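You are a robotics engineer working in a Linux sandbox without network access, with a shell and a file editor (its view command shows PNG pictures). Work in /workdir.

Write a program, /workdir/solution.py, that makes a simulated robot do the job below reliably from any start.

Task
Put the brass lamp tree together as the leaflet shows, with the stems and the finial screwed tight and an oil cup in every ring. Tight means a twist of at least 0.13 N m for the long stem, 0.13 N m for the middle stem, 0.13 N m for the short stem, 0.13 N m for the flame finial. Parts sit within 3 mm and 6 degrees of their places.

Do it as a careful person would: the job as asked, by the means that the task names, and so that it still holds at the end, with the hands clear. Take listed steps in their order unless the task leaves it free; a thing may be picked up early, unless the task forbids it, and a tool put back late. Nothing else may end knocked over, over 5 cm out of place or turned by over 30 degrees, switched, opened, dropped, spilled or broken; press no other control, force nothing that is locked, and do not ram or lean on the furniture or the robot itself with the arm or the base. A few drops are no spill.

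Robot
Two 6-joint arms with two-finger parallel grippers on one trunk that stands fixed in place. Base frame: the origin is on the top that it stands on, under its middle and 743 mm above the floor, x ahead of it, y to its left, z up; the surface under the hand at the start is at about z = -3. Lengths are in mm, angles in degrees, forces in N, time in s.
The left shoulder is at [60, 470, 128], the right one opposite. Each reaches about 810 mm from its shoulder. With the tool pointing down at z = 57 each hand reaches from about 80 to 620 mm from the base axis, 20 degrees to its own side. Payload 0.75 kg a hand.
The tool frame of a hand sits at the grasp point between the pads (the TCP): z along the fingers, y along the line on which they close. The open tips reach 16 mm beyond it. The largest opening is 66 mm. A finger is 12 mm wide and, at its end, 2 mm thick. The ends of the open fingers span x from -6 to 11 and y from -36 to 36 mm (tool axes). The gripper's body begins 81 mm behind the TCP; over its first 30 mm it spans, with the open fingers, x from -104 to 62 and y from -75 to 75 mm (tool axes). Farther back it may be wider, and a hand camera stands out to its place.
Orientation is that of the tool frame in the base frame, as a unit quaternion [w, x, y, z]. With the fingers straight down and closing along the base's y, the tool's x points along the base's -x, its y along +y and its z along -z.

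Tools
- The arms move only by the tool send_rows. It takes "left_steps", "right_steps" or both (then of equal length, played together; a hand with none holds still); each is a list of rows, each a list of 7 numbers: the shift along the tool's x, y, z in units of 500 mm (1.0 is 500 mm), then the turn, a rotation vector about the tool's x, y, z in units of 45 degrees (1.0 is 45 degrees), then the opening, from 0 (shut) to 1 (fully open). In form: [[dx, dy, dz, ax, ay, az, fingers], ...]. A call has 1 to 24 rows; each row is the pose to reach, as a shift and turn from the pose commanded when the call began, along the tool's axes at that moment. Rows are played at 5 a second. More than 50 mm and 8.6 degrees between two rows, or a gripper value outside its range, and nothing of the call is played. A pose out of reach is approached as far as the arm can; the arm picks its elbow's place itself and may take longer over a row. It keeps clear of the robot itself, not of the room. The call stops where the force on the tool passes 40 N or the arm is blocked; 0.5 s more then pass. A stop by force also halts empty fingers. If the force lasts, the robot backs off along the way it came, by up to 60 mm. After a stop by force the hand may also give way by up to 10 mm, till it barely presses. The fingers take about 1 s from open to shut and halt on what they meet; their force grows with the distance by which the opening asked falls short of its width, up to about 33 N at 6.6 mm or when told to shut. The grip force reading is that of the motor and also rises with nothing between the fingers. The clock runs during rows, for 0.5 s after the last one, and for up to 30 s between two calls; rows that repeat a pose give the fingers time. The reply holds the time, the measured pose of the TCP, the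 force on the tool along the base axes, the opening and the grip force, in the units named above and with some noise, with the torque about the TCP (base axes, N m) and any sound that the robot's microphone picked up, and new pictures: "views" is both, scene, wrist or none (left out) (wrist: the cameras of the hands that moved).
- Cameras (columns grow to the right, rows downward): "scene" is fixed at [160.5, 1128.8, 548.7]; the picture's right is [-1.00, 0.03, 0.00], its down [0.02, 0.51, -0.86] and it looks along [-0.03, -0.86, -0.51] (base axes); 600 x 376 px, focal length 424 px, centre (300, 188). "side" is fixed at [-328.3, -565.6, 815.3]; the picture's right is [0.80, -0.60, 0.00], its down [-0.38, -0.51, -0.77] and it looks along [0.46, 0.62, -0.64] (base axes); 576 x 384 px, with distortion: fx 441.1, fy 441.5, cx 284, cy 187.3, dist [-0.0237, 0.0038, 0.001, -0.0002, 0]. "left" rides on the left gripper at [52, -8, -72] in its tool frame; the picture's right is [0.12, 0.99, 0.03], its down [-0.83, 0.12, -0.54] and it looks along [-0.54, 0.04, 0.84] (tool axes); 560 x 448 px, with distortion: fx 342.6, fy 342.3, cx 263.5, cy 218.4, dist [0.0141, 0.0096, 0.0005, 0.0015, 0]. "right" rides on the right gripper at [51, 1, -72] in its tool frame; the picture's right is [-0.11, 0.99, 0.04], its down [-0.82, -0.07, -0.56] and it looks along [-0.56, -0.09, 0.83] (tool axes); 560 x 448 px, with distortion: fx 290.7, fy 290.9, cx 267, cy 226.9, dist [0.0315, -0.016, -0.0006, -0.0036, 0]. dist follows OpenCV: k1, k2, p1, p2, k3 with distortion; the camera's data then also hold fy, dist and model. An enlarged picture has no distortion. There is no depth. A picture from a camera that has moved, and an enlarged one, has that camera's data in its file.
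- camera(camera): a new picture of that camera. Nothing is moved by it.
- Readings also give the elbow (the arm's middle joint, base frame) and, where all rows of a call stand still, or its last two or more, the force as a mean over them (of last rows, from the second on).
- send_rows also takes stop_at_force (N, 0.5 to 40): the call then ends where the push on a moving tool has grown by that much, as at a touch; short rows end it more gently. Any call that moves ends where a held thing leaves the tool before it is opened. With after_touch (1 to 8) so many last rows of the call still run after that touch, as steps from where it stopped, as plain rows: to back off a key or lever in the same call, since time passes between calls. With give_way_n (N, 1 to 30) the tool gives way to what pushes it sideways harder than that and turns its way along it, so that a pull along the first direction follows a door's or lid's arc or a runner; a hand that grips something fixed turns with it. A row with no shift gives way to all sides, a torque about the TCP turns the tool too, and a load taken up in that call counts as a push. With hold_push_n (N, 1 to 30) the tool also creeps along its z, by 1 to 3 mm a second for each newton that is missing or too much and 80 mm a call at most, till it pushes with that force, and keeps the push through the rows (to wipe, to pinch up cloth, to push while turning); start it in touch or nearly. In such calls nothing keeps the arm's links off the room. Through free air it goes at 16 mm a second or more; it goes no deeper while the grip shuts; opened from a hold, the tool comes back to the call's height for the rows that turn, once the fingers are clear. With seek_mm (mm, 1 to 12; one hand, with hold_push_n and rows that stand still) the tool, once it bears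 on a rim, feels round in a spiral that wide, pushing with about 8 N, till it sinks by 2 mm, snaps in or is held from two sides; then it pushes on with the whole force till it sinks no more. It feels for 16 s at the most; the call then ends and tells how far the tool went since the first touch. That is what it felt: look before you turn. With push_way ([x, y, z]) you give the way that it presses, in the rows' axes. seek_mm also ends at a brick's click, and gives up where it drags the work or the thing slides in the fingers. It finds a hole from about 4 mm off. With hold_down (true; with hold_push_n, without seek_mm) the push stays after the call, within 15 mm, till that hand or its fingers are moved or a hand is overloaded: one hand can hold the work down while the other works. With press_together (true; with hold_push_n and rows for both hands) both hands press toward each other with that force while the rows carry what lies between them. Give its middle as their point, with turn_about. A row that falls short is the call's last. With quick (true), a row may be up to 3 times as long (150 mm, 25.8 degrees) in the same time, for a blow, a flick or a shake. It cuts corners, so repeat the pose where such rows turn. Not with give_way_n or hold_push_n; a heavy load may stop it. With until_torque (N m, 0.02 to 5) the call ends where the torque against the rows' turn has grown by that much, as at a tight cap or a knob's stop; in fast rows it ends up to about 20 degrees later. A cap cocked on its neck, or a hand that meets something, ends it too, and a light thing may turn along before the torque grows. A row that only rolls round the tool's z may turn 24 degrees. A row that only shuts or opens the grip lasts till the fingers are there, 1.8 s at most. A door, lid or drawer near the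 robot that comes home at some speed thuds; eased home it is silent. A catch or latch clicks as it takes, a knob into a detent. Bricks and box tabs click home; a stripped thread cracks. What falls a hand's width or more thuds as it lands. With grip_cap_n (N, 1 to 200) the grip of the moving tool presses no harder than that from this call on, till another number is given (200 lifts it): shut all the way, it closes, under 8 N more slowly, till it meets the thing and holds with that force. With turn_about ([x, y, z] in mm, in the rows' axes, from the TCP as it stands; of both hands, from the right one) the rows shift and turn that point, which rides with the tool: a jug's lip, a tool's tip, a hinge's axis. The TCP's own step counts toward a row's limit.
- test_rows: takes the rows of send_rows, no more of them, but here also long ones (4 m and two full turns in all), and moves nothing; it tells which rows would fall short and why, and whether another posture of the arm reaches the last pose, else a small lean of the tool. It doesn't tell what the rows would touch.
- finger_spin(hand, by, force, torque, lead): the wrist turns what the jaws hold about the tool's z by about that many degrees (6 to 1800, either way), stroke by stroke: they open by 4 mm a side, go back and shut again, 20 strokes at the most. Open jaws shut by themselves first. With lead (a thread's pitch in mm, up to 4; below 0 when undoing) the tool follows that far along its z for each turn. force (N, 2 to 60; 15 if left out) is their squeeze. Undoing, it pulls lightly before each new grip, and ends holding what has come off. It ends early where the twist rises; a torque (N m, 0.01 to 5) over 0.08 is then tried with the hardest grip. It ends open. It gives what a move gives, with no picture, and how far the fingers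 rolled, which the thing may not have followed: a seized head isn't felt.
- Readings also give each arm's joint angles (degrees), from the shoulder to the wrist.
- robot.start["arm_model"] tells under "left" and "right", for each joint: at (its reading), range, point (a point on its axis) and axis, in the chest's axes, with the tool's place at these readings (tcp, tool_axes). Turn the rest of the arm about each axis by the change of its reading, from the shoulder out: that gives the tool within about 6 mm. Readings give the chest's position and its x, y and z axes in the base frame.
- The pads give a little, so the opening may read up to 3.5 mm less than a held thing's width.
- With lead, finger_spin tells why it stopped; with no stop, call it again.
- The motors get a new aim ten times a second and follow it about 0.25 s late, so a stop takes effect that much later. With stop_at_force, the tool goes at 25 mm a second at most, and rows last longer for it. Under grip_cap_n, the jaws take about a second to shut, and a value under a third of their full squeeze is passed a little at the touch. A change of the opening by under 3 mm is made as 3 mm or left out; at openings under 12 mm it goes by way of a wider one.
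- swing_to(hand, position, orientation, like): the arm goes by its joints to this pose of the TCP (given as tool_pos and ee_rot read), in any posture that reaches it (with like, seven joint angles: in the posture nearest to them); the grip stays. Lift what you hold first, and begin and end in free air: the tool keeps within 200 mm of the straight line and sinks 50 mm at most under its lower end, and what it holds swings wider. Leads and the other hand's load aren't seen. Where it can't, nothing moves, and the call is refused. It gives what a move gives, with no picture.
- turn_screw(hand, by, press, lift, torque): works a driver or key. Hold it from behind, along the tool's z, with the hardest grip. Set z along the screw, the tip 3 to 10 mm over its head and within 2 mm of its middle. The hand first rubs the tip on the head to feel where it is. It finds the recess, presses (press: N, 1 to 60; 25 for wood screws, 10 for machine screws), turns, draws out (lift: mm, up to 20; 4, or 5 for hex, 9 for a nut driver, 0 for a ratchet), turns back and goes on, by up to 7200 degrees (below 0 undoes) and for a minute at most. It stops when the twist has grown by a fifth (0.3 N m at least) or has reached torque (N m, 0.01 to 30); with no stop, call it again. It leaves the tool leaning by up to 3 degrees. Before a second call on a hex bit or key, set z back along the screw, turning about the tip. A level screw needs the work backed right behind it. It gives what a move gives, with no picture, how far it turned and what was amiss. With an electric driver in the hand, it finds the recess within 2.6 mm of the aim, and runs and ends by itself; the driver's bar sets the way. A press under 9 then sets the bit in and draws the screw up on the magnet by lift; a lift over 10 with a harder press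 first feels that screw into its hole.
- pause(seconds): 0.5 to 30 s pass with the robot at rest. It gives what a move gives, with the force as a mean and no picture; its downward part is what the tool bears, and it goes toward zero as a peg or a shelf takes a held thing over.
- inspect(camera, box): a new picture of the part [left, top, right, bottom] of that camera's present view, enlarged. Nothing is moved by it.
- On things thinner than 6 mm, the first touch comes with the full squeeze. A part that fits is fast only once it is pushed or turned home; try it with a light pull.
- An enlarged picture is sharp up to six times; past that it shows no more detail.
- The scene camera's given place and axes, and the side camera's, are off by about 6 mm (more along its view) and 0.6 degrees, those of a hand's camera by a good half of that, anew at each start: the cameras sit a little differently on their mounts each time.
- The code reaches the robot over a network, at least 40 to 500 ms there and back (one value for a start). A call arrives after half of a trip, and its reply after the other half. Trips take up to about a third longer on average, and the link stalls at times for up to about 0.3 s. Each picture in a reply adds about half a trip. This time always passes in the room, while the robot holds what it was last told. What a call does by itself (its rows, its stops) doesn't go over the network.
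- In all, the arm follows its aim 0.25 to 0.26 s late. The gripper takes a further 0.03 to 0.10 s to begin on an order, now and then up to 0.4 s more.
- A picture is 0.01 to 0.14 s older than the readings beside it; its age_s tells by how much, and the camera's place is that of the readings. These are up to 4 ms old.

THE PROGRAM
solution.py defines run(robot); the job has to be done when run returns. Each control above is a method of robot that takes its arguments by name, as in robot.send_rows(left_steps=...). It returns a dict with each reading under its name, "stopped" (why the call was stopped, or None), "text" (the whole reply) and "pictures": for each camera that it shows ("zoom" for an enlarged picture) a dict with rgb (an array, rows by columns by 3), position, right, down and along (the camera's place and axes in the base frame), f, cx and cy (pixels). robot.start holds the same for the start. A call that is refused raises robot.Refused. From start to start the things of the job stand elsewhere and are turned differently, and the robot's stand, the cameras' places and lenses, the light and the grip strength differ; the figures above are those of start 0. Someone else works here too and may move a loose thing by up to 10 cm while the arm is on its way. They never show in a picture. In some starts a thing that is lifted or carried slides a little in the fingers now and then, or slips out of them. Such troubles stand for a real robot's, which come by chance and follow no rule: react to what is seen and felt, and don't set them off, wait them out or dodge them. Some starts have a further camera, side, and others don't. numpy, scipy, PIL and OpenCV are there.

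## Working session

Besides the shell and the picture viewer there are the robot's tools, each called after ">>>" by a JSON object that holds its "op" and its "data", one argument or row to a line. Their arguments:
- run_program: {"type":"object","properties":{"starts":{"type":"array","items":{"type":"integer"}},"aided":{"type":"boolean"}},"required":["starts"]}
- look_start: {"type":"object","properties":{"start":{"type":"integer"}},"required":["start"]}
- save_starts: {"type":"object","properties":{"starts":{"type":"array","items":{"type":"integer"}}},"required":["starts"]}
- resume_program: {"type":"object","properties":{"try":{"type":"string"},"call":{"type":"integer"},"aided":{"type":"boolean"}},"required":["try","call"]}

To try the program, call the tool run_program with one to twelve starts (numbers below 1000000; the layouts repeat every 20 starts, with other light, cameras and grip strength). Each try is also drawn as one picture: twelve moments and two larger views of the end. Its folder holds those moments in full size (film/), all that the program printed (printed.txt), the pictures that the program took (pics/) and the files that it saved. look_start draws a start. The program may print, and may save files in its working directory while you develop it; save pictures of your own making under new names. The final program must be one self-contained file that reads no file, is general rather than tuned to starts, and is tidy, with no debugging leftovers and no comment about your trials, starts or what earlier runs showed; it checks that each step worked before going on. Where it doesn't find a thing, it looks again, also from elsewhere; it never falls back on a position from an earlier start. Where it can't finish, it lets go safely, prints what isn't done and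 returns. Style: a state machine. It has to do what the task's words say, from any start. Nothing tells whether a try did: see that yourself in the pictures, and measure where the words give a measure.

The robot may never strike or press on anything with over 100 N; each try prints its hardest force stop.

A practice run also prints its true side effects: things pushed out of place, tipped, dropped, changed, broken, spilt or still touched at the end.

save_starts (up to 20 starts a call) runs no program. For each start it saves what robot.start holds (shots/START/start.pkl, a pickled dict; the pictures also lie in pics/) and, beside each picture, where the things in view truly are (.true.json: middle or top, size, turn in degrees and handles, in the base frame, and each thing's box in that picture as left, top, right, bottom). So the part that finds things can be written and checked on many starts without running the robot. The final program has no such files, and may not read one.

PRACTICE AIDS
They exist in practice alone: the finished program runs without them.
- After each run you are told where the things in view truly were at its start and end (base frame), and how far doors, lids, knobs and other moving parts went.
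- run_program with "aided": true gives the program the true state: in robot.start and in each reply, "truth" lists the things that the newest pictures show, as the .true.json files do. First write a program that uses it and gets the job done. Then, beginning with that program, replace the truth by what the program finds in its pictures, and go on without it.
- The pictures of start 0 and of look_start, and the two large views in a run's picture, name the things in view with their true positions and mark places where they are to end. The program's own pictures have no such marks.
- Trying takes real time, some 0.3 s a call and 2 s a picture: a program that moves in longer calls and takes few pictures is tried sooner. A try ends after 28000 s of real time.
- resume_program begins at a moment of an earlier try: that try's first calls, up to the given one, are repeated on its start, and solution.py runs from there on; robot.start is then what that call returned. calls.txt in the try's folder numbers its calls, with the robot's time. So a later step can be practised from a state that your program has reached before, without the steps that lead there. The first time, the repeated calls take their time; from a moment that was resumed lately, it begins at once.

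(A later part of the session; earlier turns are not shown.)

```bash
cd /workdir && cat src/f_world.py
```

```text
# --------------------------------------------------------------------------------------
# What is known of the table: the parts on it, the lamp so far, and what else is in the way
# --------------------------------------------------------------------------------------

CELL = 20.0
GROUND = np.stack(np.meshgrid(np.arange(-240, 801, CELL), np.arange(-1000, 1001, CELL), indexing="ij"), axis=2)
LEVELS = np.arange(0.0, 241, 40)    # ground not seen to be bare may be taken up to the last of these
WALL = 900.0                        # and beside or behind the table, up to this
OWN_GROUND = 170                    # nothing but the robot and the parts stands nearer than this
GOOD = 0.62                         # least score of a match that is believed


def posts(pieces):
    """Upright cylinders (x, y, radius, bottom, top) round these convex pieces."""
    result = np.zeros((len(pieces), 5))
    for row, piece in zip(result, pieces):
        low, high = piece.min(axis=0), piece.max(axis=0)
        row[:2] = (low + high)[:2] / 2
        row[2:] = norm(piece[:, :2] - row[:2], axis=1).max(), low[2], high[2]
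    return result


def clearance(balls, cylinders):
    """The least gap between any ball and any cylinder, up to 40 mm."""
    x, y, radius, bottom, top = cylinders.T
    low, high = (balls[:, :3] - balls[:, 3:]).min(axis=0) - 40, (balls[:, :3] + balls[:, 3:]).max(axis=0) + 40
    near = (x + radius > low[0]) & (x - radius < high[0]) & (y + radius > low[1]) & (y - radius < high[1])
    x, y, radius, bottom, top = cylinders[near & (top > low[2])].T
    beside = np.hypot(balls[:, :1] - x, balls[:, 1:2] - y) - radius
    above = np.maximum(balls[:, 2:3] - top, bottom - balls[:, 2:3])
    gaps = np.where((beside > 0) & (above > 0), np.hypot(beside, above), np.maximum(beside, above))
    return float((gaps - balls[:, 3:]).min(initial=40))


def on_level(view, camera, pixels, height):
    """Where the rays of these pixels meet a level plane."""
    rays = view.rays(pixels) @ camera[:3, :3].T
    return camera[:3, 3] + rays * (height - camera[2, 3]) / np.minimum(rays[:, 2:], -0.05)


def pixels_of(mask, stride=1):
    return np.argwhere(mask[::stride, ::stride])[:, ::-1] * stride


class World(Calibration):
    def __init__(self, robot):
        self.arms = [Arm(robot, "left"), Arm(robot, "right")]
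        super().__init__(self.arms)
        self.things = []
        self.lamp = []      # Loads: the parts that are in place, with their frames in the room
        self.doubts = []    # places of brass that has not been recognised
        self.site = None    # where the lamp is to stand
        self.overviews = []
        self.heights = np.full(GROUND.shape[:2], LEVELS[-1])

    def nearest_arm(self, point):
        return min(self.arms, key=lambda arm: norm(arm.shoulder[:2] - point[:2]))

    def pieces_of(self, loads):
        return [piece for part, frame in loads for piece in placed(frame, part.pieces, self.scale)]

    def brass(self, but=None):
        """Convex pieces of all the parts whose place is known."""
        return self.pieces_of(self.lamp + [(t.part, self.frame_of(t)) for t in self.things if t is not but])

    def load_balls(self, load):
        if load is None:
            return np.zeros((0, 4))
        points = load.part.points * self.scale
        points = points[np.unique(np.rint(points / 14), axis=0, return_index=True)[1]]
        return np.column_stack([apply(load.frame, points), np.full(len(points), 2.0)])

    def table_top(self):
        """The cells within the outline of the table as far as it has been seen."""
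        top, bare = np.zeros(self.heights.shape, np.uint8), pixels_of(self.heights == 0)
        return cv2.fillConvexPoly(top, cv2.convexHull(np.int32(bare)), 1) if len(bare) else top

    def elbow_room(self):
        """The cells that the arms may be over: before the robot, over the table and just beside it."""
        before = (GROUND[..., 0] < 630) & (np.abs(GROUND[..., 1]) < 650) & (GROUND[..., 0] > GROUND[0, 0, 0])
        return before | (cv2.dilate(self.table_top(), np.ones((1, 11), np.uint8)) > 0)

    def obstacles(self, arm, but=None):
        """Cylinders round everything that this arm must not touch."""
        heights = self.heights * (GROUND[..., 0] > OWN_GROUND)
        heights[~self.elbow_room()] = WALL
        steps = heights > cv2.erode(heights, np.ones((3, 3)))
        ground = [(x, y, CELL / 2, -50, top) for (x, y), top in zip(GROUND[steps], heights[steps])]
        robot = [(0, 0, 47, -50, 55), (0, 0, 38, -50, 110), (-15, 0, 30, -50, 900), (0, 0, 2000, -50, self.table)]
        for each in self.arms:
            robot += [(*each.shoulder[:2], 76, -50, 160), (*each.shoulder[:2], 117, -50, 74)]
            if arm and each is not arm:
                robot += [(x, y, r + 10, z - r, z + r)
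                          for x, y, z, r in each.balls(each.q, each.width, self.load_balls(each.load))]
        return np.vstack([np.reshape(ground + robot, (-1, 5)), posts(self.brass(but))])

    def finished_lamp(self):
        """Cylinders round the room that the whole lamp will take."""
        return np.array([(*self.site, *np.multiply(size, self.scale)) for size in ((108, 125, 160), (72, 0, 225))])

    def top(self):
        """Which part of the lamp carries the next one."""
        return max(index for index, load in enumerate(self.lamp) if load.part not in CUPS)

    def stud(self):
        """How far the stud stands out over the top of the lamp."""
        carrier, frame = self.lamp[self.top()]
        tip = max(each[2, 3] + part.height * self.scale for part, each in self.lamp if part not in CUPS)
        return tip - frame[2, 3] - carrier.seat * self.scale

    def shift_lamp(self, site):
        shift = np.append(site - self.lamp[0].frame[:2, 3], 0)
        self.lamp, self.site = [Load(part, shifted(frame, shift)) for part, frame in self.lamp], site

    def tier(self, cross, angle=0.0):
        """A cross and its cups, turned about the lamp's axis."""
        turn = pose([*self.site, 0], rz(angle)) @ pose([*-self.site, 0])
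        return [Load(part, turn @ frame) for part, frame in self.lamp[TIERS[cross]]]

    def turn_tier(self, cross, angle):
        self.lamp[TIERS[cross]] = self.tier(cross, angle)

    def stagger_error(self):
        """The turn of the small cross that would bring its arms midway between those of the large one."""
        large, small = (heading(self.tier(cross)[0].frame[:3, 0]) for cross in TIERS)
        return wrap(large + 45 - small, 90)

    def rough_heading(self, view, camera, cross):
        """The turn of a tier that explains the most of the brass in the view."""
        def drawn(loads):
            return view.paint(placed(inverse(camera), self.pieces_of(loads)))

        votes = (view.brass * 1 - view.bare) * ~(view.hidden | drawn(self.lamp[:TIERS[cross].start]))
        return max(range(-45, 45, 3), key=lambda angle: votes[drawn(self.tier(cross, angle))].sum())

    def seats(self):
        """The frames in which the leaflet's next part may go on the lamp."""
        part, (carrier, frame) = LEAFLET[len(self.lamp)], self.lamp[self.top()]
        face = frame[:3, 3] + carrier.seat * self.scale * UP
        if part is SMALL_CROSS:
            large = self.tier(LARGE_CROSS)[0].frame
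            return [Choice(0, each) for each in spun(pose(face, rz(heading(large[:3, 0]) + 45)), 90)]
        if part not in CUPS:
            return [Choice(0, each) for each in spun(pose(face), 20)]
        filled = [load.frame[:3, 3] - face for load in self.lamp if load.part is part]
        rings = [frame[:3, :3] @ ring * self.scale for ring in carrier.rings]
        rings = [ring for ring in rings if all(norm(ring - cup) > 30 for cup in filled)]
        if len(filled) == 1:    # the loose cross stays level with its cups opposite each other
            rings = [min(rings, key=lambda ring: ring @ filled[0])]
        return [Choice(0, each) for ring in rings for each in spun(pose(face + ring - part.seat * self.scale * UP), 20)]

    def missing(self):
        self.drop_extras()
        present = collections.Counter(each.part for each in self.things + self.lamp)
        return list((collections.Counter(LEAFLET) - present).elements())

    def drop_extras(self):
        """Where there are more of a part than the kit has, the worst matches were something else."""
        self.things = [thing for thing in self.things if thing.score > 0]
        for part in KIT:
            alike = sorted((thing for thing in self.things if thing.part is part), key=lambda thing: -thing.score)
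            for thing in alike[part.count - sum(load.part is part for load in self.lamp):]:
                self.things.remove(thing)

    def map_ground(self):
        self.heights[:] = LEVELS[-1]
        for arm, view in self.overviews:
            self.carve(view, arm.camera(view))

    def carve(self, view, camera):
        """Whatever shows against the bare table, or lies under a known part, is free."""
        bare = ~grown(~view.bare & ~view.paint(placed(inverse(camera), self.brass()), 7), 1)
        for level in LEVELS:
            points = apply(inverse(camera), np.insert(GROUND.reshape(-1, 2), 2, self.table + level, axis=1))
            pixels = view.project(points)
            free = view.shows(pixels) & (points[:, 2] > 50) & (norm(points, axis=1) < 2 * camera[2, 3])
            free[free] = bare[tuple(np.rint(pixels[free, ::-1]).astype(int).T)]
            self.heights[free.reshape(self.heights.shape) & (self.heights > level)] = level

    def identify(self, view, camera, mask):
        """The part that explains a patch of brass best: score, thing and match."""
        pixels, guesses = pixels_of(mask, 3), []
        for part, tilt in [(part, tilt) for part in KIT for tilt in part.tilts]:
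            middle = apply(self.frame_of(Thing(part, tilt, [0, 0, 0])), [0, 0, 0.5 * max(part.seat, 15)])
            ground = on_level(view, camera, pixels, middle[2])
            spots = (ground - ground.mean(axis=0)) @ [1, 1j, 0]
            order = 4 if part.rings else 2
            axis = np.angle((spots ** order).sum(), deg=True) / order
            for yaw in (axis, axis + 180)[:2 if tilt % 180 else 1]:
                thing = Thing(part, tilt, [*(ground.mean(axis=0) - rz(yaw) @ middle)[:2], yaw])
                frame = self.to_camera(camera, self.frame_of(thing))
                drawn = pixels_of(view.paint(placed(frame, part.pieces)) & ~view.hidden, 3)
                if 0.6 < len(drawn) / len(pixels) < 1.7:
                    seen, meant = (unit(view.rays(p.mean(axis=0))[0]) for p in (pixels, drawn))
                    distance = norm(ground.mean(axis=0) - camera[:3, 3]) / self.scale
                    moved = shifted(frame, distance * (seen * np.sqrt(len(drawn) / len(pixels)) - meant))
                    guesses.append((likeness(view, mask, part, moved, frame), thing, moved, frame))
        results = [(0.0, None, None)]
        for _, thing, moved, frame in sorted(guesses, key=lambda guess: -guess[0])[:4]:
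            match = fit(view, thing.part, moved, (30, 18, 12, 8, 3), (20, 20, 20, 5, 5, 5))
            results.append((match.quality * likeness(view, mask, thing.part, match.frame, frame), thing, match))
        return max(results, key=lambda result: result[0])

    def enter(self, arm, view, thing, match):
        """Note a part that has been recognised, as a new one or as one seen before."""
        for known in self.things:
            if (known.part, known.tilt) == (thing.part, thing.tilt) and norm((known.place - thing.place)[:2]) < 30:
                turn = 90 * round((known.place[2] - thing.place[2]) / 90) if thing.part.rings else 0
                known.score += thing.score / 10
                thing, match = known, match._replace(frame=match.frame @ pose(rotation=rz(turn)))
                break
        else:
            self.things.append(thing)
        self.add(arm, view.q, thing, match)
        self.adjust()

    def scan(self, arm, repeats=0):
        """Look closely at every patch of brass in view that is not known, and at so many that are."""
        view = arm.picture()
        for thing in self.things:
            drawn = view.paint(placed(inverse(arm.camera(view)), self.pieces_of([(thing.part, self.frame_of(thing))])))
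            if self.lamp and (drawn & view.bare).sum() > 0.8 * drawn.sum() > 100:
                thing.score = 0.0
        view.hidden |= self.lamp_in(view, arm.camera(view))
        for mask in view.blobs(120):
            camera, pixels = arm.camera(view), pixels_of(mask)
            spot = on_level(view, camera, pixels.mean(axis=0), self.table + 12)[0]
            size = np.sqrt(len(pixels)) * apply(inverse(camera), spot)[2] / view.focal[0]
            round_it = grown(mask, 8) & ~grown(mask, 3) & ~view.hidden
            if not 15 < size < 175 or (view.bare & round_it).sum() < 0.5 * round_it.sum():
                continue
            known = view.paint(placed(inverse(camera), self.brass()), 4)[mask].mean() > 0.8
            whole = view.shows(pixels_of(grown(mask, 1) & ~mask)).mean() > (0.55 if self.lamp else 0.92)
            if whole and (repeats > 0 or not known) and angle_between(camera[:3, 3] - spot, UP) < 48:
                repeats -= known
                known |= self.examine(arm, view, pixels)
            if not known:
                self.doubts.append(spot)
        self.overviews.append((arm, view))
        if sum(sighting.linkage is arm for sighting in self.sightings) > 1:
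            self.carve(view, arm.camera(view))

    def lamp_in(self, view, camera):
        return view.paint(placed(inverse(camera), self.pieces_of(self.lamp)), int(view.focal[0] / 120))

    def examine(self, arm, view, pixels):
        """Enlarge a patch of brass and note what it is; tells whether it was recognised."""
        box = np.concatenate([pixels.min(axis=0) - 8, pixels.max(axis=0) + 9]).clip(0, np.tile(view.size, 2))
        close = arm.picture(box)
        close.hidden |= self.lamp_in(close, arm.camera(close))
        middle = close.project(view.rays(pixels.mean(axis=0)))[0]
        masks = close.blobs(0.4 * len(pixels) * (close.focal[0] / view.focal[0]) ** 2)
        for patch in sorted(masks, key=lambda mask: norm(pixels_of(mask, 3).mean(axis=0) - middle))[:1]:
            score, thing, match = self.identify(close, arm.camera(close), patch)
            if score > GOOD:
                thing.score = score
                self.enter(arm, close, thing, match)
                return True
        return False

    def match(self, arm, part, frame, distance, covers=(), focus=None):
        """Enlarge the place where a part or its focus should be, and fit it within this distance of there."""
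        guess = self.to_camera(arm.here() @ arm.eye(), frame)
        pixels = arm.lens.project(apply(guess, part.points if focus is None else focus))
        margin = 3 + distance * arm.lens.focal[0] / max(guess[2, 3], 50)
        box = np.concatenate([pixels.min(axis=0) - margin, pixels.max(axis=0) + margin])
        box = box.clip(0, np.tile(arm.lens.size, 2))
        if min(box[2:] - box[:2]) < 20:
            raise Trouble(f"the {part.name} is out of the camera's view")
        view = arm.picture(box)
        view.hidden |= view.paint(placed(inverse(arm.camera(view)), covers), int(view.focal[0] / 150))
        return view, fit(view, part, slide(view, part, guess, distance))

    def fused(self, arm, view, part, expected, match, spread):
        """The frame in the room that agrees best with a match and with what was expected."""
        camera = arm.camera(view)
        guess = self.to_camera(camera, expected)
        axes = np.kron(np.eye(2), camera[:3, :3])
        prior = axes.T @ np.diag(1 / np.square(spread, dtype=float)) @ axes
        information = trust(match)
        change = np.linalg.solve(information + prior, information @ mismatch(part, guess, match.frame))
        return camera @ stretched(nudged(guess, change), self.scale)


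def likeness(view, mask, part, frame, resting):
    """How well a part in this frame covers the mask, at about the size it has on the table."""
    drawn = view.paint(placed(frame, part.pieces)) & ~view.hidden
    size = np.log(norm(frame[:3, 3]) / norm(resting[:3, 3]))
    return (drawn & mask).sum() / (drawn | mask).sum() * np.exp(-(size / 0.22) ** 2)
```

```bash
cd /workdir && cat src/g_plan.py
```

```text
# --------------------------------------------------------------------------------------
# Choosing poses and ways for one arm
# --------------------------------------------------------------------------------------

DOWN = np.diag([-1.0, 1.0, -1.0])
BACK_OFF = pose([0, 0, -50])
NO_LOAD = np.zeros((0, 4))

STOP_COST, TOO_COSTLY = 20, 200

Choice = collections.namedtuple("Choice", "cost frame")
NO_CHOICE = Choice(np.inf, None)
# The grasp is the tool's pose in the part's frame; a final move ends on the lamp.
Move = collections.namedtuple("Move", "cost arm thing grip grasp target final", defaults=[None] * 6)
NO_MOVE = Move(TOO_COSTLY)


def cheapest(choices):
    return min(choices, key=lambda choice: choice.cost, default=NO_CHOICE)


def spun(frame, step):
    """The frame at every step of a turn about the upright through its origin."""
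    return [nudged(frame, np.array([0, 0, 0, 0, 0, angle])) for angle in range(0, 360, step)]


class Planner:
    def __init__(self, world, arm, obstacles=None):
        self.world, self.arm = world, arm
        self.obstacles = world.obstacles(arm) if obstacles is None else obstacles
        self.load_balls = world.load_balls(arm.load)

    def gap(self, q):
        return clearance(self.arm.balls(q, self.arm.opening, self.load_balls), self.obstacles)

    def route(self, goal):
        """Joint angles to pass through on a clear way from where the arm is to the goal."""
        arm = self.arm
        nodes = [arm.q, goal]
        for q in (arm.q, goal):
            nodes += [arm.solve(shifted(arm.tool(q), rise * UP)) for rise in (45, 110)]
        for waist, radius, height in itertools.product((arm.q[0], goal[0], (arm.q[0] + goal[0]) / 2),
                                                       (190, 300, 410), (130, 220, 320)):
            via = arm.solve(pose(arm.shoulder * [1, 1, 0] + direction(waist) * radius + height * UP, rz(waist) @ DOWN))
            if via is not None:
                nodes += [np.append(via[:5], q[5]) for q in (arm.q, goal)]
        nodes = np.array([node for node in nodes if node is not None])
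        gaps = np.array([self.gap(node) for node in nodes])
        reach = np.array([8, 7, 6, 3.5, 3.5, 2])
        costs = norm((nodes[:, None] - nodes) * reach, axis=2) + 40
        wanted = np.append(np.minimum(gaps[:2] - 2, 20), np.full(len(nodes) - 2, 20))
        costs += 100 * np.add.outer(*[np.maximum(wanted - gaps, 0)] * 2)
        checked = set()
        while True:
            before = dijkstra(costs, indices=1, return_predecessors=True)[1]
            way = [0]
            while way[-1] != 1:
                way.append(before[way[-1]])
            fresh = set(zip(way, way[1:])) - checked
            if not fresh:
                return nodes[way[1:]]
            for a, b in fresh:
                length = norm((nodes[a] - nodes[b]) * reach)
                short = max(min(20, wanted[a] + 0.2 * length * share, wanted[b] + 0.2 * length * (1 - share))
                            - self.gap(nodes[a] + share * (nodes[b] - nodes[a]))
                            for share in np.linspace(0, 1, 3 + int(length / 30))[1:-1])
                costs[a, b] = costs[b, a] = costs[a, b] + 150 * max(short, 0)
            checked |= fresh

    def strain(self, q):
        """How awkward a posture is: a straight elbow, a straight wrist, a long way to go."""
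        return max(0, 60 - q[2]) * 0.5 + max(0, 30 - q[4]) * 0.7 + 0.02 * np.abs(q - self.arm.q).sum()

    def viewpoint(self, point, distance, side):
        """A tool pose from which the camera sees the point beyond the fingertips, from about this side."""
        eye = self.arm.eye()
        sight = eye[:3, :3] @ unit([0, -0.32, 1])
        wanted, choices = rz(side) @ ry(12) @ UP, []
        for yaw, lean in itertools.product(range(0, 360, 30), (-25, -10, 5, 20, 35)):
            turn = rz(yaw) @ ry(lean) @ turn_onto(DOWN @ sight, -UP) @ DOWN
            tool = pose(point - turn @ (sight * distance + eye[:3, 3]), turn)
            q = self.arm.solve(tool)
            if q is not None and self.gap(q) > 5:
                choices.append(Choice(angle_between(-turn @ sight, wanted) + self.strain(q) - self.gap(q) / 4, tool))
        return cheapest(choices)

    def past_load(self, tool, points):
        """The pose beside this one from which the camera sees most of the points past the part in the hand."""
        arm, view, back = self.arm, copy.copy(self.arm.lens), inverse(self.arm.eye())
        view.hidden = view.paint(placed(back, fingers(arm.width) + self.world.pieces_of([arm.load])), 3)
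        choices = [Choice(0, tool)]
        for distance, side in itertools.product((0, 15, 30, 45), range(0, 360, 45)):
            beside = shifted(tool, distance * direction(heading(tool[:3, 1]) + side))
            q = arm.solve(beside)
            if q is not None and self.gap(q) > 8:
                seen = view.shows(view.project(apply(back @ inverse(beside), points)), 12)
                choices.append(Choice(distance / 150 - seen.mean(), beside))
        return cheapest(choices).frame

    def station(self, tool, opening):
        """The cost of gripping or letting go in this pose, with room to back off and to lift."""
        postures = []
        for each in (shifted(tool, 45 * UP), tool @ BACK_OFF, tool):
            postures.append(self.arm.solve(each))
            if postures[-1] is None:
                return np.inf
        gap = min(clearance(self.arm.balls(q, opening, NO_LOAD)[2:], self.obstacles) for q in postures)
        outwards = tool[:3, 3] - [*self.world.site, tool[2, 3]]
        over_ring = 30 < norm(outwards) < 110 and tool[2, 3] > 100     # from outside, the camera sees the cross
        return (max(self.strain(q) for q in postures) + 0.3 * max(0, 8 - gap) ** 2
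                + 0.1 * over_ring * angle_between(outwards, tool[:3, 0]))

    def grasps(self, thing, grip):
        """Tool poses that take the thing, in groups that leave it lying alike in the hand."""
        middle = apply(self.world.frame_of(thing), grip.height * self.world.scale * UP)
        groups = [[(yaw, 0) for yaw in range(45, 405, 90 if thing.part.rings else 20)]]
        if thing.tilt % 180:
            groups = [[(yaw, roll) for roll in (0, -16, 16)] for yaw in (0, 180)]
        leans = sorted(range(-grip.lean, grip.lean + 1, 5 if thing.tilt else 10), key=abs)
        for lean, group in itertools.product(leans, groups):
            tools = []
            for yaw, roll in group:
                turn = rz(thing.place[2] + yaw) @ rx(roll) @ ry(lean) @ DOWN
                lowest = self.world.table + 1.5 + np.abs(turn[2]) @ [5, grip.width / 2 + 8, 4.8]
                tools.append(Choice(abs(roll), pose([*middle[:2], max(middle[2], lowest)], turn) @ pose(-grip.pad)))
            yield tools

    def move(self, thing, grip, targets, limit=TOO_COSTLY):
        """The cheapest way to take the thing to one of the targets, which are choices of its frame."""
        best, back = NO_MOVE._replace(cost=limit), inverse(self.world.frame_of(thing))
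        for tools in self.grasps(thing, grip):
            lean = angle_between((targets[0].frame @ back @ tools[0].frame)[:3, 2], -UP)
            extra = 0.3 * abs(lean - angle_between((targets[0].frame @ back)[:3, 2], UP) / 2)
            if lean > 65 or extra + targets[0].cost + 8 > best.cost:
                continue
            take = cheapest(Choice(extra + cost + self.station(tool, grip.width + 16), back @ tool)
                            for cost, tool in tools)
            for target in targets:
                if take.cost + target.cost + 4 < best.cost:
                    cost = take.cost + target.cost + self.station(target.frame @ take.frame, grip.width + 16)
                    best = cheapest([best, Move(cost, self.arm, thing, grip, take.frame, target.frame)])
        return best


def free_spots(world, thing, arms, count):
    """Places on the bare table with room round them that these arms reach, the best first."""
    spots = GROUND[cv2.dilate(world.heights, np.ones((3, 3))) == 0]
    taken = world.obstacles(None, thing)
    taken = np.vstack([taken[(taken[:, 4] > world.table) & (taken[:, 3] < 100)], world.finished_lamp()])
    room = (norm(spots[:, None] - taken[:, :2], axis=2) - taken[:, 2]).min(axis=1)
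    costs = norm(spots - thing.place[:2], axis=1) / 20 - np.minimum(room, thing.part.radius + 60)
    for arm in arms:
        costs += 0.4 * np.maximum(np.abs(norm(spots - arm.shoulder[:2], axis=1) - 400) - 110, 0)
    costs[room < 30] = np.inf
    for _ in range(count):
        if costs.min() < np.inf:
            yield spots[costs.argmin()]
            costs[norm(spots - spots[costs.argmin()], axis=1) < 45] = np.inf


def in_the_way(world, foot, site):
    """The things that the foot would push if it slid to the site."""
    track = np.array([(*xy, FOOT.radius * world.scale, -50, 50) for xy in np.linspace(foot.place[:2], site, 5)])
    return [thing for thing in world.things if thing is not foot and norm(thing.place[:2] - site) < 250
            and clearance(world.load_balls(Load(thing.part, world.frame_of(thing))), track[1:]) < 12]


def best_site(world, foot):
    """The place near the foot where an arm can screw on the finial with the least to be cleared away."""
    arm = world.nearest_arm(foot.place)
    top = world.table + world.scale * sum(part.seat for part in KIT if part not in CUPS) + 35
    inwards, sites = heading(arm.shoulder[:2] - foot.place[:2]), []
    for turn in range(-40, 41, 10):
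        for distance in range(0, 200, 10):
            site = foot.place[:2] + distance * direction(inwards + turn)[:2]
            if arm.solve(pose([*site, top], DOWN)) is not None:
                sites.append((distance + 40 * len(in_the_way(world, foot, site)), *site))
                break
    return np.array(min(sites)[1:])


class Errand:
    """Finds how to get a thing to a target: at once, or by way of stops on the table."""

    def __init__(self, world, thing):
        self.world, self.thing = world, thing
        self.obstacles = world.obstacles(None, thing)
        self.planners = [Planner(world, arm, self.obstacles) for arm in world.arms]
        self.nearest, self.builder = world.nearest_arm(thing.place), world.nearest_arm(world.site)

    def move(self, thing, targets, grip=None):
        best = NO_MOVE
        for planner in sorted(self.planners, key=lambda each: norm(each.arm.shoulder[:2] - thing.place[:2])):
            if targets:
                best = cheapest([best, planner.move(thing, grip or GRIPS[thing.part], targets, best.cost)])
        return best

    def stops(self, stand_ins, onward):
        """Frames to put the thing down in, each with the cost of going on from there."""
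        world, choices = self.world, []
        beside = self.obstacles[self.obstacles[:, 4] > world.table]
        for stand_in in stand_ins:
            frame = world.frame_of(stand_in)
            if clearance(world.load_balls(Load(stand_in.part, frame)), beside) > 8:
                cost = STOP_COST + onward(stand_in)
                step = 360 if stand_in.tilt else 90 if stand_in.part.rings else 20
                choices += [Choice(cost, each) for each in spun(frame, step)]
        return sorted(choices, key=lambda choice: choice.cost)

    def uprights(self):
        part = self.thing.part
        return [Thing(part, 0, [*spot, yaw])
                for spot in free_spots(self.world, self.thing, [self.nearest, self.builder], 12)
                for yaw in range(0, 90, 15 if part.rings else 90)]

    def turned_round(self):
        part, tilt = self.thing.part, self.thing.tilt
        return [Thing(part, tilt, [*spot, heading(self.nearest.shoulder[:2] - spot) + yaw])
                for spot in free_spots(self.world, self.thing, [self.nearest], 4) for yaw in (-50, 0, 50)]

    def towards(self, targets):
        """The first move on the way to one of these places on the lamp."""
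        thing, grip = self.thing, SCREWED.get(self.thing.part)
        best = NO_MOVE if grip and thing.tilt else self.move(thing, targets, grip)._replace(final=True)
        if best.cost > STOP_COST + 20:
            stands = self.stops(self.uprights(), lambda it: self.move(it, targets, grip).cost)
            best = cheapest([best, self.move(thing, stands)])
            if stands and best.cost > stands[0].cost + STOP_COST + 20:
                lies = self.stops(self.turned_round(), lambda it: self.move(it, stands).cost)
                best = cheapest([best, self.move(thing, lies)])
        return best

    def aside(self):
        """A move that gets the thing out of the lamp's way."""
        return self.move(self.thing, self.stops(self.uprights(), lambda it: 0)
                         + self.stops(self.turned_round(), lambda it: STOP_COST))

    def resting_place(self, arm):
        """A frame on the table in which this arm can put down what it holds."""
        part, planner, choices = self.thing.part, self.planners[self.world.arms.index(arm)], []
        for spot, tilt in itertools.product(free_spots(self.world, self.thing, [arm], 6), part.tilts):
            for frame in spun(self.world.frame_of(Thing(part, tilt, [*spot, 0])), 20):
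                tool = frame @ inverse(arm.load.frame)
                choices.append(Choice(planner.station(tool, arm.width + 16) + angle_between(tool[:3, 2], -UP), frame))
        return cheapest(choices).frame

    def will_be_shut_in(self):
        """Whether the finished lamp would make the thing hard to take."""
        thing, grip = self.thing, GRIPS[self.thing.part]
        here = [Choice(0, self.world.frame_of(thing))]
        now, later = (min(Planner(self.world, arm, obstacles).move(thing, grip, here).cost for arm in self.world.arms)
                      for obstacles in (self.obstacles, np.vstack([self.obstacles, self.world.finished_lamp()])))
        return later > now + STOP_COST
```

```bash
cd /workdir && cat dev/hooks.py && cat sum.sh lg.sh res.sh dev/e16.py
```

```text
import re, pickle, time, traceback, builtins
np.set_printoptions(precision=1,suppress=True,linewidth=200)
_LOG=[]; _N=[0]; _CLOCK=[0]; _REC=[]
def note(*a):
    line=f'[{_N[0]} t{_CLOCK[0]:.0f}] '+' '.join(f'{x:.2f}' if isinstance(x,float) else str(x) for x in a)
    with open('dev.txt','a') as f: f.write(line+'\n')
class Spy:
    def __init__(s,robot): s.r=robot; s.start=robot.start; s.Refused=robot.Refused
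    def __getattr__(s,n):
        def f(**k):
            _N[0]+=1
            try: r=getattr(s.r,n)(**k)
            except s.Refused as e: note('REFUSED',n,e); raise
            _CLOCK[0]=r.get('clock',_CLOCK[0]); s.last=r
            extra=[l for l in r['text'].split('\n') if l.strip() and not re.match(r'(stops so far|clock|left_|right_|chest|(left|right) joints allow|[\d.]+ times)',l)]
            if n not in('camera','inspect') and (r['stopped'] or len(extra)>1 or (extra and not re.fullmatch(r'.{0,12}rows?.{0,22}',extra[0]))): note('TEXT',n,' | '.join(extra)[:420])
            return r
        return f
def overlay(view,part,frame,text=''):
    im=np.ascontiguousarray(view.image[...,::-1]).clip(0,255).astype(np.uint8).copy()
    im[view.hidden]=im[view.hidden]*0.75+np.array([50,0,0])
    P,uv,n,o=contour(view,part,frame,120)
    if len(P):
        r,off,st=view.edges(uv,n,o==0,2); ok=np.isin(np.arange(len(uv)),r[abs(off)<1.3])
        for p,g in zip(uv,ok): cv2.circle(im,tuple(np.rint(p*8).astype(int)),11,(255,120,0) if g else (0,0,255),-1,cv2.LINE_AA,3)
    cv2.putText(im,text,(5,im.shape[0]-10),0,0.8,(255,255,255),2)
    return im
def hook(cls,name):
    def deco(g):
        f=getattr(cls,name); setattr(cls,name,lambda *a,**k:g(f,*a,**k))
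    return deco
@hook(World,'identify')
def _(f,s,view,camera,mask):
    r=f(s,view,camera,mask)
    if r[1]:
        cv2.imwrite(f'i{_N[0]:04d}.jpg',overlay(view,r[1].part,r[2].frame,f'{_N[0]} {r[1].part.name} {r[0]:.2f}')); note('identify',r[1].part.name,r[1].tilt,r[1].place,float(r[0]),r[2].quality)
    return r
@hook(World,'match')
def _(f,s,arm,part,frame,distance,*a,**k):
    view,m=f(s,arm,part,frame,distance,*a,**k)
    cv2.imwrite(f'm{_N[0]:04d}.jpg',overlay(view,part,m.frame,f'{_N[0]} {part.name} {m.quality:.2f}'))
    note('match',arm.side,part.name,m.quality,'at',frame[:3,3],'off',mismatch(part,frame,arm.camera(view)@stretched(m.frame,s.scale)))
    _REC.append((_N[0],part.name,s.to_camera(arm.camera(view),frame),m.frame,m.quality,distance,np.packbits(view.hidden)))
    return view,m
@hook(Arm,'follow')
def _(f,s,path,*a,**k):
    goal=s.tool(path[-1]); r=f(s,path,*a,**k); L=s.robot.last
    note('  move',s.side[0],len(path),goal[:3,3],'err',s.here()[:3,3]-goal[:3,3],'dq',np.array2string(s.q-path[-1],precision=2),'F',L[s.side+'_contact_force'],'w',s.width)
    return r
def pack(w):
    def th(t): return (t.part.name,t.tilt,t.place.tolist())
    T=list(dict.fromkeys(w.things+[s.thing for s in w.sightings]))
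    return dict(n=_N[0],arms=[(a.errors.tolist(),a.mount.tolist(),a.way.tolist(),float(a.opening),a.load and (a.load.part.name,a.load.frame.tolist())) for a in w.arms],table=float(w.table),scale=float(w.scale),T=[th(t) for t in T],things=len(w.things),
      sightings=[(w.arms.index(s.linkage),s.q.tolist(),T.index(s.thing),s.frame.tolist(),s.information.tolist()) for s in w.sightings],lamp=[(l.part.name,l.frame.tolist()) for l in w.lamp],heights=w.heights.astype(int).tolist(),site=None if w.site is None else list(map(float,w.site)))
def checkpoint(w,tag):
    open(f'ck_{_N[0]:04d}.txt','w').write(repr(pack(w))); note('CHECKPOINT',tag)
def unpack(robot,d):
    BY={p.name:p for p in KIT}; robot.start=dict(robot.pause(seconds=0.5)); robot.start['pictures']={h:robot.camera(camera=h)['pictures'][h] for h in ('left','right')}; _N[0]+=d['n']
    w=World(robot)
    for a,(e,m,way,o,l) in zip(w.arms,d['arms']): a.errors[:]=e; a.mount=np.array(m); a.mount_quality=1; a.way=np.array(way); a.opening=o; a.load=l and Load(BY[l[0]],np.array(l[1]))
    w.table,w.scale=d['table'],d['scale']; T=[Thing(BY[n],t,p) for n,t,p in d['T']]; w.things=T[:d['things']]
    w.sightings=[Sighting(w.arms[a],np.array(q),w.arms[a].loads(np.array(q)),T[t],np.array(f),np.array(i)) for a,q,t,f,i in d['sightings']]
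    w.lamp=[Load(BY[n],np.array(f)) for n,f in d['lamp']]; w.heights=np.array(d['heights'],float)
    w.site=np.array(d.get('site') or [270,110.])
    return w
def draw_map(w,name):
    im=cv2.resize((255-w.heights*(GROUND[...,0]>-999)).astype(np.uint8),None,fx=10,fy=10,interpolation=cv2.INTER_NEAREST); im=cv2.cvtColor(im,cv2.COLOR_GRAY2BGR)
    for x,y,r,lo,hi in posts(w.brass()): cv2.circle(im,(int((y+1010)/2),int((x+250)/2)),int(r/2),(0,140,220),1)
    for p in w.doubts: cv2.circle(im,(int((p[1]+1010)/2),int((p[0]+250)/2)),2,(0,0,255),-1)
    cv2.imwrite(name,im[::-1,::-1])
@hook(Hand,'check_load')
def _(f,s):
    old=s.arm.load.frame; f(s); l=s.arm.load; note('  in hand',apply(l.frame,GRIPS[l.part][0]*s.world.scale*UP),'axis',l.frame[:3,2]*57.3,'w',s.arm.width)
    d=mismatch(l.part,old,l.frame)
    if norm(d[:3])>3 or norm(d[3:])>4: note('SLID',l.part.name,d)
@hook(Hand,'clasp')
def _(f,s,m):
    w=s.world; note('PICK',s.arm.side,m.thing.part.name,m.thing.tilt,m.thing.place,'cost',float(m.cost),'leans %.0f %.0f'%tuple(angle_between((x@m.grasp)[:3,2],-UP) for x in (w.frame_of(m.thing),m.target)),'to',m.target[:3,3],'FINAL' if m.final else ''); return f(s,m)
@hook(Hand,'line_up')
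def _(f,s,*a):
    s.arm.T=f(s,*a); s.arm.rise=a[1]; return s.arm.T
@hook(Arm,'press')
def _(f,s,p,*a):
    g=lambda:(apply(s.here(),p)-s.T[:3,3]); b=g(); f(s,p,*a); note('PRESS',s.load.part.name,'rise %.1f'%s.rise,b,'->',g(),'F',s.robot.last[s.side+'_contact_force'])
def truth(hand):
    if 'truth' not in hand.arm.robot.r.start: return ''
    r=hand.arm.robot.camera(camera='scene'); s=hand.world.site
    T=r['truth']; T=T['things'] if isinstance(T,dict) else T
    return ' '.join('%s:%d'%(t['name'][0]+t['name'].split()[-1][:3],t['yaw']) for t in sorted(T,key=lambda t:t['centre'][2]) if norm(np.array(t['centre'][:2])-s)<15 and 'dish' not in t['name'] and 'col' not in t['name'])
_TW=[]
@hook(Arm,'roll')
def _(f,s,*a): f(s,*a); _TW.append(s.twist)
@hook(Hand,'twist')
def _(f,s,angle,*a):
    _TW.clear(); p=s.arm.here()
    try: r=f(s,angle,*a)
    finally:
        b=np.median(s.idle_twists); note('TWIST',s.world.lamp[-1].part.name,'back' if angle<0 else 'fwd',len(_TW),'idle %.2f'%b,*[round((t*np.sign(angle)-b)*100) for t in _TW[-12:]],'walk',(inverse(p)@s.arm.here())[:3,3],'w',s.arm.width,truth(s))
    return r
@hook(Hand,'regrip')
def _(f,s,*a):
    r=f(s,*a); note('REGRIP h',float(r),'w',s.arm.width); return r
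@hook(Hand,'catch_thread')
def _(f,s,*a):
    r=f(s,*a); note('CAUGHT',r); return r
for _n in ('survey','search','choose_site','clear_way','recover','finish','tighten','check','inspect','stagger','resume_screwing'):
    @hook(Job,_n)
    def _(f,s,_n=_n):
        note('STATE',_n); r=f(s)
        if _n=='choose_site':
            w=s.world; checkpoint(w,'site'); draw_map(w,'map.png'); note('SITE',w.site,'table',float(w.table),'scale',float(w.scale*100),*[a.errors[:6] for a in w.arms])
        if _n=='inspect': note('HEADINGS',*[heading(s.world.lamp[t.start].frame[:3,0])%90 for t in TIERS.values() if t.start<len(s.world.lamp)],truth(s.hand))
        if _n=='check': checkpoint(s.world,'ON %d %s'%(len(s.world.lamp),s.world.lamp[-1].part.name)); s.world.lamp[-1].part in (SMALL_CROSS,SMALL_CUP) and note('TRUTH',truth(s.hand))
        return r
def print(*a): note('PRINT',*a)
def main(robot): Job(robot).run()
def run(robot):
    t=time.time()
    try: main(Spy(robot))
    except Exception: note('CRASH',traceback.format_exc()[-900:])
    finally: pickle.dump(_REC,open('matches.pkl','wb')); note('END real',time.time()-t,'cpu',time.process_time())
#!/bin/sh
# usage: sum.sh NNN [max lines per start]
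for d in /workdir/runs/$1_start*; do echo "== $(basename $d): $(grep 'CHECKPOINT' $d/dev.txt | tail -1 | cut -d' ' -f4-) $(grep 'END real' $d/dev.txt)"; grep -E "PRINT|SLID|CRASH|Error|REFUSED" $d/dev.txt | cut -c1-150 | head -${2:-6}; done
#!/bin/sh
# usage: lg.sh RUN from to [exclude-regex]
grep -vE "stops so far: [0-9]+, the hardest at [0-9]+ N$|${4:-XXXX}" /workdir/runs/$1/dev.txt | awk -F'[][ ]' -v a=$2 -v b=$3 '$2>=a && $2<=b' | sed 's/  */ /g' | cut -c1-${5:-170}
#!/bin/sh
# usage: res.sh run call dev-files...
cd /workdir; r=$1; c=$2; shift; shift; (printf 'STATE='; cat runs/$r/ck_$(printf %04d $c).txt; echo) > dev/state.py; ./build.sh dev/hooks.py dev/state.py "$@"
def job_of(robot):
    j=Job.__new__(Job); w=unpack(robot,STATE)
    W=World; globals()['World']=lambda r:w; j.__init__(robot); globals()['World']=W
    j.hand=j.hands[w.arms.index(w.nearest_arm(w.site))]; j.tight={l.part for l in w.lamp}
    return j
```

```bash
cd /workdir && cat src/d_model.py | sed -n 1,200p
```

```text
# --------------------------------------------------------------------------------------
# The arms' geometry, and the errors in it that the pictures reveal
# --------------------------------------------------------------------------------------

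LINKS = np.array([[0, 0, 0], [0, 0, 0], [59.5, 0, 299.95], [299.95, 0, 0], [0, 0, 0], [0, 0, 0]])
AXES = np.array([[0, 0, 1], [0, 1, 0], [0, 1, 0], [1, 0, 0], [0, 1, 0], [1, 0, 0]], float)
ZERO = np.array([0, 0, 90, 0, 0, 0])
HAND_LENGTH = 199.63
LIMITS = np.array([[-175, -104, 2, -175, -105, -175], [175, 70, 178, 175, 126, 175]], float)
MASSES = (1.0, 1.0, 0.8)    # at the elbow, at the wrist and half way along the hand

# How large the errors may be: joint offsets, give under load, shift and turn of the camera.
ERROR_SPREAD = np.array([1.5, 1, 1, 5, 2, 2.5, 1e-3, .2, .2, .7, .7, 1e-3, .4, .4, .5, .3, .3, .3])


class Linkage:
    """One arm. Joint angles q are those of the motors; the links truly stand a little off."""

    def __init__(self, side, start):
        self.side = side
        self.signs = np.array([-1, 1, 1, -1, 1, -1]) if side == "left" else np.ones(6)
        self.shoulder = np.array([60.0, -470.0 * self.signs[0], 128.0])
        self.errors = np.zeros(len(ERROR_SPREAD))
        self.lens = View(start["pictures"][side])
        self.given_mount = inverse(self.read_tool(start)) @ self.lens.given
        self.mount, self.mount_quality = self.given_mount, 0.6
        self.width = start[side + "_grip_width"]
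        self.check_mount(self.lens)
        shown = self.lens.image[self.lens.paint(placed(inverse(self.mount), fingers(self.width)))]
        self.balance = unit(FINGER_COLOUR) / unit(np.median(shown, axis=0))     # undoes the colour cast

    def check_mount(self, view):
        """Find where the camera truly sits from how the fingertips look in its picture."""
        tool, opening = inverse(self.given_mount), self.width
        tips = list(itertools.product((-14, 20), (-opening / 2 - 12, opening / 2 + 12), (-10, 30)))
        view.hidden = ~view.paint([apply(tool, tips)])
        match = fit(view, Part("fingers", fingers(opening), [], 0), tool, (30, 12, 5, 3), (3, 3, 4, .2, .2, .2))
        if match.quality > self.mount_quality:
            self.mount, self.mount_quality = inverse(match.frame), match.quality

    def read_tool(self, reply):
        w, x, y, z = reply[self.side + "_ee_rot"]
        return pose(reply[self.side + "_tool_pos"], Rotation.from_quat([x, y, z, w]).as_matrix())

    def read_joints(self, reply):
        rough = np.delete(reply[self.side + "_joint angles"], 2) * self.signs
        return self.nearest(self.read_tool(reply), rough)

    def links(self, angles):
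        """The frames of the six links and of the tool."""
        frames = [pose(self.shoulder)]
        for link, axis, angle in zip(LINKS, AXES, angles - ZERO):
            frames.append(frames[-1] @ pose(link, rot(axis * angle)))
        return np.array(frames[1:] + [frames[-1] @ pose([HAND_LENGTH, 0, 0], ry(90))])

    def pivots(self, frames):
        """A point on each joint's axis, and the axes."""
        return frames[:6, :3, 3], np.einsum("nij,nj->ni", frames[:6, :3, :3], AXES)

    def loads(self, q):
        """The moment of the arm's weight about each joint, in arbitrary units."""
        frames = self.links(q)
        origins, axes = self.pivots(frames)
        centres = np.array([origins[2], origins[3], (origins[3] + frames[6, :3, 3]) / 2])
        beyond = np.array(MASSES) * (np.arange(6)[:, None] < [2, 3, 6])
        lever = (beyond[..., None] * (centres - origins[:, None])).sum(axis=1)
        return (lever[:, 0] * axes[:, 1] - lever[:, 1] * axes[:, 0]) / 540

    def bent(self, q):
        return q + self.errors[:6] + self.errors[6:12] * self.loads(q)

    def tool(self, q):
        return self.links(self.bent(q))[6]

    def eye(self):
        """The camera in the tool's frame."""
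        return pose(self.errors[12:15], rot(self.errors[15:])) @ self.mount

    def postures(self, tool):
        """Angles of the ideal links that give this tool pose: one set for each bend of the wrist."""
        wrist = tool[:3, 3] - HAND_LENGTH * tool[:3, 2] - self.shoulder
        upper, fore, span = norm(LINKS[2]), norm(LINKS[3]), norm(wrist)
        if not 50 < span < upper + fore:
            return []
        crank = heading(LINKS[2, [2, 0]])
        rise = np.degrees(np.arccos((upper ** 2 + span ** 2 - fore ** 2) / (2 * upper * span)))
        bend = np.degrees(np.arccos((upper ** 2 + fore ** 2 - span ** 2) / (2 * upper * fore)))
        arm = [heading(wrist), angle_between(wrist, UP) - rise - crank, 180 - bend + crank]
        rest = (rz(arm[0]) @ ry(arm[1] + arm[2] - 90)).T @ tool[:3, :3] @ ry(-90)
        return [np.array(arm + [heading([-way * rest[2, 0], way * rest[1, 0]]),
                                way * angle_between(rest[:, 0], AXES[3]),
                                heading(way * rest[0, [2, 1]])]) for way in (1, -1)]

    def nearest(self, tool, like):
        return min(self.postures(tool), key=lambda q: norm(q - like), default=like)

    def unbent(self, angles):
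        q = angles - self.errors[:6]
        return q + angles - self.bent(q)


class Thing:
    """A loose part. On the table, place holds its x, y and heading; on anything else, perch is its frame."""

    def __init__(self, part, tilt, place, perch=None):
        self.part, self.tilt, self.place, self.perch = part, tilt, np.array(place, float), perch
        self.score = 1.0


def thing_at(part, frame, perched=False):
    tilt = min(part.tilts, key=lambda angle: abs(angle - angle_between(frame[:3, 2], UP)))
    yaw = heading(frame[:3, 2] if tilt % 180 else frame[:3, 0])
    return Thing(part, tilt, [*frame[:2, 3], yaw], frame if perched else None)


Sighting = collections.namedtuple("Sighting", "linkage q loads thing frame information")


def mismatch(part, expected, seen):
    """Shift and turn from one frame to another; a round part's spin does not count."""
    if part.rings:
        turn = rotvec(seen[:3, :3] @ expected[:3, :3].T)
    else:
        turn = np.degrees(np.cross(expected[:3, 2], seen[:3, 2]))
    return np.concatenate([seen[:3, 3] - expected[:3, 3], turn])


def trust(match):
    """The weight of a match, allowing for what the edges themselves cannot tell."""
    sight = match.frame[:3, 3]
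    doubt = np.diag([0.1 + 0.001 * norm(sight)] * 3 + [0.25] * 3) ** 2
    doubt[:3, :3] += np.outer(sight, sight) * 0.003 ** 2
    return np.linalg.inv(doubt + np.linalg.inv(match.information / 3 + np.eye(6) * 1e-4))


class Calibration:
    """Adjusts the arms' errors, the table's height, the kit's size and the things' places."""

    def __init__(self, linkages):
        self.linkages = linkages
        self.table, self.scale = -4.0, 0.96
        self.sightings = []
        self.start = self.values()
        self.spread = np.concatenate([ERROR_SPREAD, ERROR_SPREAD, [6.0, 0.06]])

    def values(self):
        return np.concatenate([arm.errors for arm in self.linkages] + [[self.table, self.scale]])

    def frame_of(self, thing):
        if thing.perch is not None:
            return thing.perch
        x, y, yaw = thing.place
        turn = rz(yaw) @ ry(thing.tilt)
        return pose([x, y, self.table - self.scale * (thing.part.points @ turn[2]).min()], turn)

    def to_camera(self, camera, frame):
        """Where a part of nominal size would have to be to look the same."""
        return stretched(inverse(camera) @ frame, 1 / self.scale)

    def add(self, linkage, q, thing, match):
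        self.sightings.append(Sighting(linkage, q, linkage.loads(q), thing, match.frame, trust(match)))

    def linearise(self, sighting):
        """What is left unexplained of a sighting, and its slopes by the values and the place."""
        arm, thing = sighting.linkage, sighting.thing
        frames = arm.links(sighting.q + arm.errors[:6] + arm.errors[6:12] * sighting.loads)
        camera, frame = frames[6] @ arm.eye(), self.frame_of(thing)
        expected, back = self.to_camera(camera, frame), camera[:3, :3].T
        origins, axes = arm.pivots(frames)
        origins, axes = np.vstack([origins, [frames[6, :3, 3]] * 3]), np.vstack([axes, frames[6, :3, :3].T])
        turns = -np.vstack([back @ np.radians(np.cross(axes, frame[:3, 3] - origins)).T / self.scale,
                            back @ axes.T])
        shift = np.eye(6, 3) @ back / self.scale
        own = np.hstack([turns[:, :6], turns[:, :6] * sighting.loads, -shift @ axes[6:].T, turns[:, 6:]])
        by_scale = shift @ (camera[:3, 3] - [*thing.place[:2], self.table]) / self.scale
        by_values = np.column_stack([own * (arm is other) for other in self.linkages] + [shift[:, 2], by_scale])
        by_yaw = mismatch(thing.part, expected, nudged(expected, np.concatenate([[0, 0, 0], back[:, 2]])))
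        return mismatch(thing.part, expected, sighting.frame), by_values, np.column_stack([shift[:, :2], by_yaw])

    def adjust(self, widths=(40, 6, 4)):
        things = list(dict.fromkeys(sighting.thing for sighting in self.sightings))
        size = len(self.spread)
        for width in widths:
            normal = np.diag(np.concatenate([self.spread ** -2, np.full(3 * len(things), 1e-4)]))
            pull = np.concatenate([(self.start - self.values()) / self.spread ** 2, np.zeros(3 * len(things))])
            for sighting in self.sightings:
                left, by_values, by_place = self.linearise(sighting)
                slopes = np.hstack([by_values, by_place])
                weight = sighting.information / (1 + left @ sighting.information @ left / width ** 2)
                used = np.r_[:size, size + 3 * things.index(sighting.thing) + np.arange(3)]
                normal[np.ix_(used, used)] += slopes.T @ weight @ slopes
                pull[used] += slopes.T @ weight @ left
            change = np.linalg.solve(normal, pull)
            for arm, step in zip(self.linkages, change[:size - 2].reshape(2, -1)):
                arm.errors += step
            self.table, self.scale = self.table + change[size - 2], self.scale + change[size - 1]
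            for thing, step in zip(things, change[size:].reshape(-1, 3)):
                thing.place += step
```

```bash
cd /workdir && cat src/a_geom.py | grep -n "^def \|^import\|^from" ; grep -n "^def \|^class \|    def " src/c_vision.py; ./lg.sh 028_start102 535 560
```

```text
1:import collections
2:import contextlib
3:import copy
4:import itertools
6:import cv2
7:import numpy as np
8:from scipy.sparse.csgraph import dijkstra
9:from scipy.spatial.transform import Rotation
19:def rot(vector):
24:def rotvec(matrix):
28:def rx(angle):
32:def ry(angle):
36:def rz(angle):
40:def pose(position=(0, 0, 0), rotation=None):
48:def inverse(frame):
52:def apply(frame, points):
56:def shifted(frame, shift):
60:def unit(vector):
64:def wrap(angle, period=360.0):
68:def heading(vector):
72:def direction(angle):
76:def angle_between(a, b):
80:def turn_onto(a, b):
85:def circle(radius, z=0.0, centre=(0.0, 0.0), count=48):
91:def nudged(frame, change):
96:def stretched(frame, factor):
100:def placed(frame, pieces, scale=1.0):
10:def grown(mask, margin):
14:class View:
17:    def __init__(self, picture, balance=1.0):
30:    def project(self, points):
39:    def rays(self, pixels):
44:    def shows(self, pixels, border=3):
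49:    def paint(self, pieces, margin=0):
58:    def blobs(self, least):
65:    def edges(self, pixels, normals, outline, reach):
86:def contour(view, part, frame, count=300):
117:def slide(view, part, frame, distance):
140:def fit(view, part, frame, reaches=(14, 8, 3), spread=(5, 5, 5, 3, 3, 3)):
[535 t919] move l 2 [130.3 2.9 60.3] err [-5.2 0.2 -1.8] dq [-0.6 -0.25 0.83 -0.14 -0.54 -0.13] F [-0.9, 9.7, 0.8] w 65.70
[536 t919] match left short stem 0.84 at [148.1 53.9 11. ] off [ 1.2 -1.3 -1.8 0.4 -0.2 0.2]
[537 t922] move l 3 [137.5 19.9 32.3] err [-1.4 -0.6 4.3] dq [-0.18 -0.43 -0.11 0.02 0.27 -0.13] F [-0.2, -19.2, -1.5] w 42.90
[538 t925] move l 1 [137.5 19.9 32.3] err [-2.1 1. -0.4] dq [-0.23 -0.21 0.52 -0.06 -0.17 -0.6 ] F [-3.3, 2.4, 7.8] w 42.90
[539 t926] move l 1 [137.4 20.2 31.9] err [-2.1 0.5 -0.2] dq [-0.04 0.05 -0.04 -0.53 0.24 0.05] F [-3.3, 6.3, 1.9] w 42.90
[540 t928] move l 1 [137.4 20.2 31.8] err [-1.6 0.2 0. ] dq [-0.05 -0.06 0.07 -0.37 0.03 0.01] F [-3.9, 0.1, 1.9] w 42.90
[541 t930] move l 1 [137.4 20.1 32. ] err [-0.6 -0.7 -0.8] dq [-0.26 0.07 0.05 0.43 -0.22 -0. ] F [-4.6, -9.8, 3.4] w 42.90
[542 t933] move l 2 [140.5 28.6 19.2] err [-1. -1.9 4.7] dq [-0.35 -0.51 -0.1 0.5 -0.01 0.02] F [-2.7, -12.6, 1.2] w 42.90
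[543 t935] move l 1 [140.5 28.6 19.2] err [-1.3 -1.1 3. ] dq [-0.3 -0.43 0.1 0.31 -0.11 -0.49] F [-5.7, 2.7, 11.3] w 42.90
[544 t937] move l 1 [140.5 28.6 19.2] err [-1.9 -0.9 3.6] dq [-0.28 -0.05 -0.57 0.1 0.72 -0.47] F [-9.6, 19.8, 15.1] w 42.90
[545 t939] move l 1 [140.5 28.6 19.2] err [-2. -1.1 2.7] dq [-0.26 -0.07 -0.43 -0. 0.46 -0.23] F [-9.2, -0.7, 19.4] w 42.90
[546 t941] move l 1 [140.5 28.6 19.2] err [-2. -1.3 2.2] dq [-0.29 -0.09 -0.33 0.04 0.26 -0.23] F [-8.7, -0.7, 21.8] w 42.90
[547 t943] move l 1 [140.5 28.6 19.2] err [-1.5 -1.1 1.7] dq [-0.27 -0.33 0.15 0.15 -0.27 0.02] F [-8.5, -3.3, 22.9] w 42.60
[548 t945] move l 1 [140.5 28.6 19.2] err [-1.5 -1.2 1.7] dq [-0.23 -0.16 -0.14 0.06 0.02 0.11] F [-12.7, 21.5, 22.0] w 42.90
[549 t947] move l 1 [140.5 28.6 19.2] err [-1.5 -1.3 1.5] dq [-0.25 -0.19 -0.06 0.11 -0.12 0.07] F [-10.7, -1.8, 26.9] w 42.90
[550 t949] move l 1 [140.5 28.6 19.2] err [-1.5 -1.3 1.4] dq [-0.25 -0.18 -0.05 0.1 -0.13 0.07] F [-9.1, -3.2, 26.3] w 42.90
[552 t954] PRINT Trouble: the left arm did not get where it was sent
[552 t954] STATE recover
[554 t958] move l 3 [165. 39.8 65.7] err [-1. -0.4 1.1] dq [-0.04 0.03 -0.29 -0.21 0.29 0.01] F [-0.5, 1.3, -7.7] w 27.70
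[555 t960] move l 1 [234.5 94.7 59. ] err [ 0.2 -0.7 2.4] dq [ 0.04 -0.35 -0.04 -0.09 -0.06 -0.13] F [5.0, -15.3, -3.6] w 27.70
[556 t960] match left short stem 0.85 at [240.2 119.3 53. ] off [-1.6 0.7 -0.2 -1.3 0.1 0.7]
[556 t960] in hand [ 2.4 0.3 11. ] axis [ 49.9 -0.9 -28.1] w 27.70
[557 t963] move l 3 [235.7 93.8 25.5] err [-0.5 0.4 -1.6] dq [-0.04 0.18 0.07 -0.02 -0.03 -0.21] F [1.1, -2.5, 2.5] w 27.70
[558 t966] move l 1 [235.7 93.8 16.5] err [0.2 1. 2.8] dq [-0.01 -0.06 -0.24 0.2 0.79 0.17] F [-0.7, -0.8, 7.8] w 27.70
[560 t971] move l 4 [230.8 65.4 59.3] err [2.3 1.3 0.1] dq [ 0.21 -0.13 0.27 0.3 -0.15 0.29] F [-3.6, 15.9, 0.4] w 43.70
```

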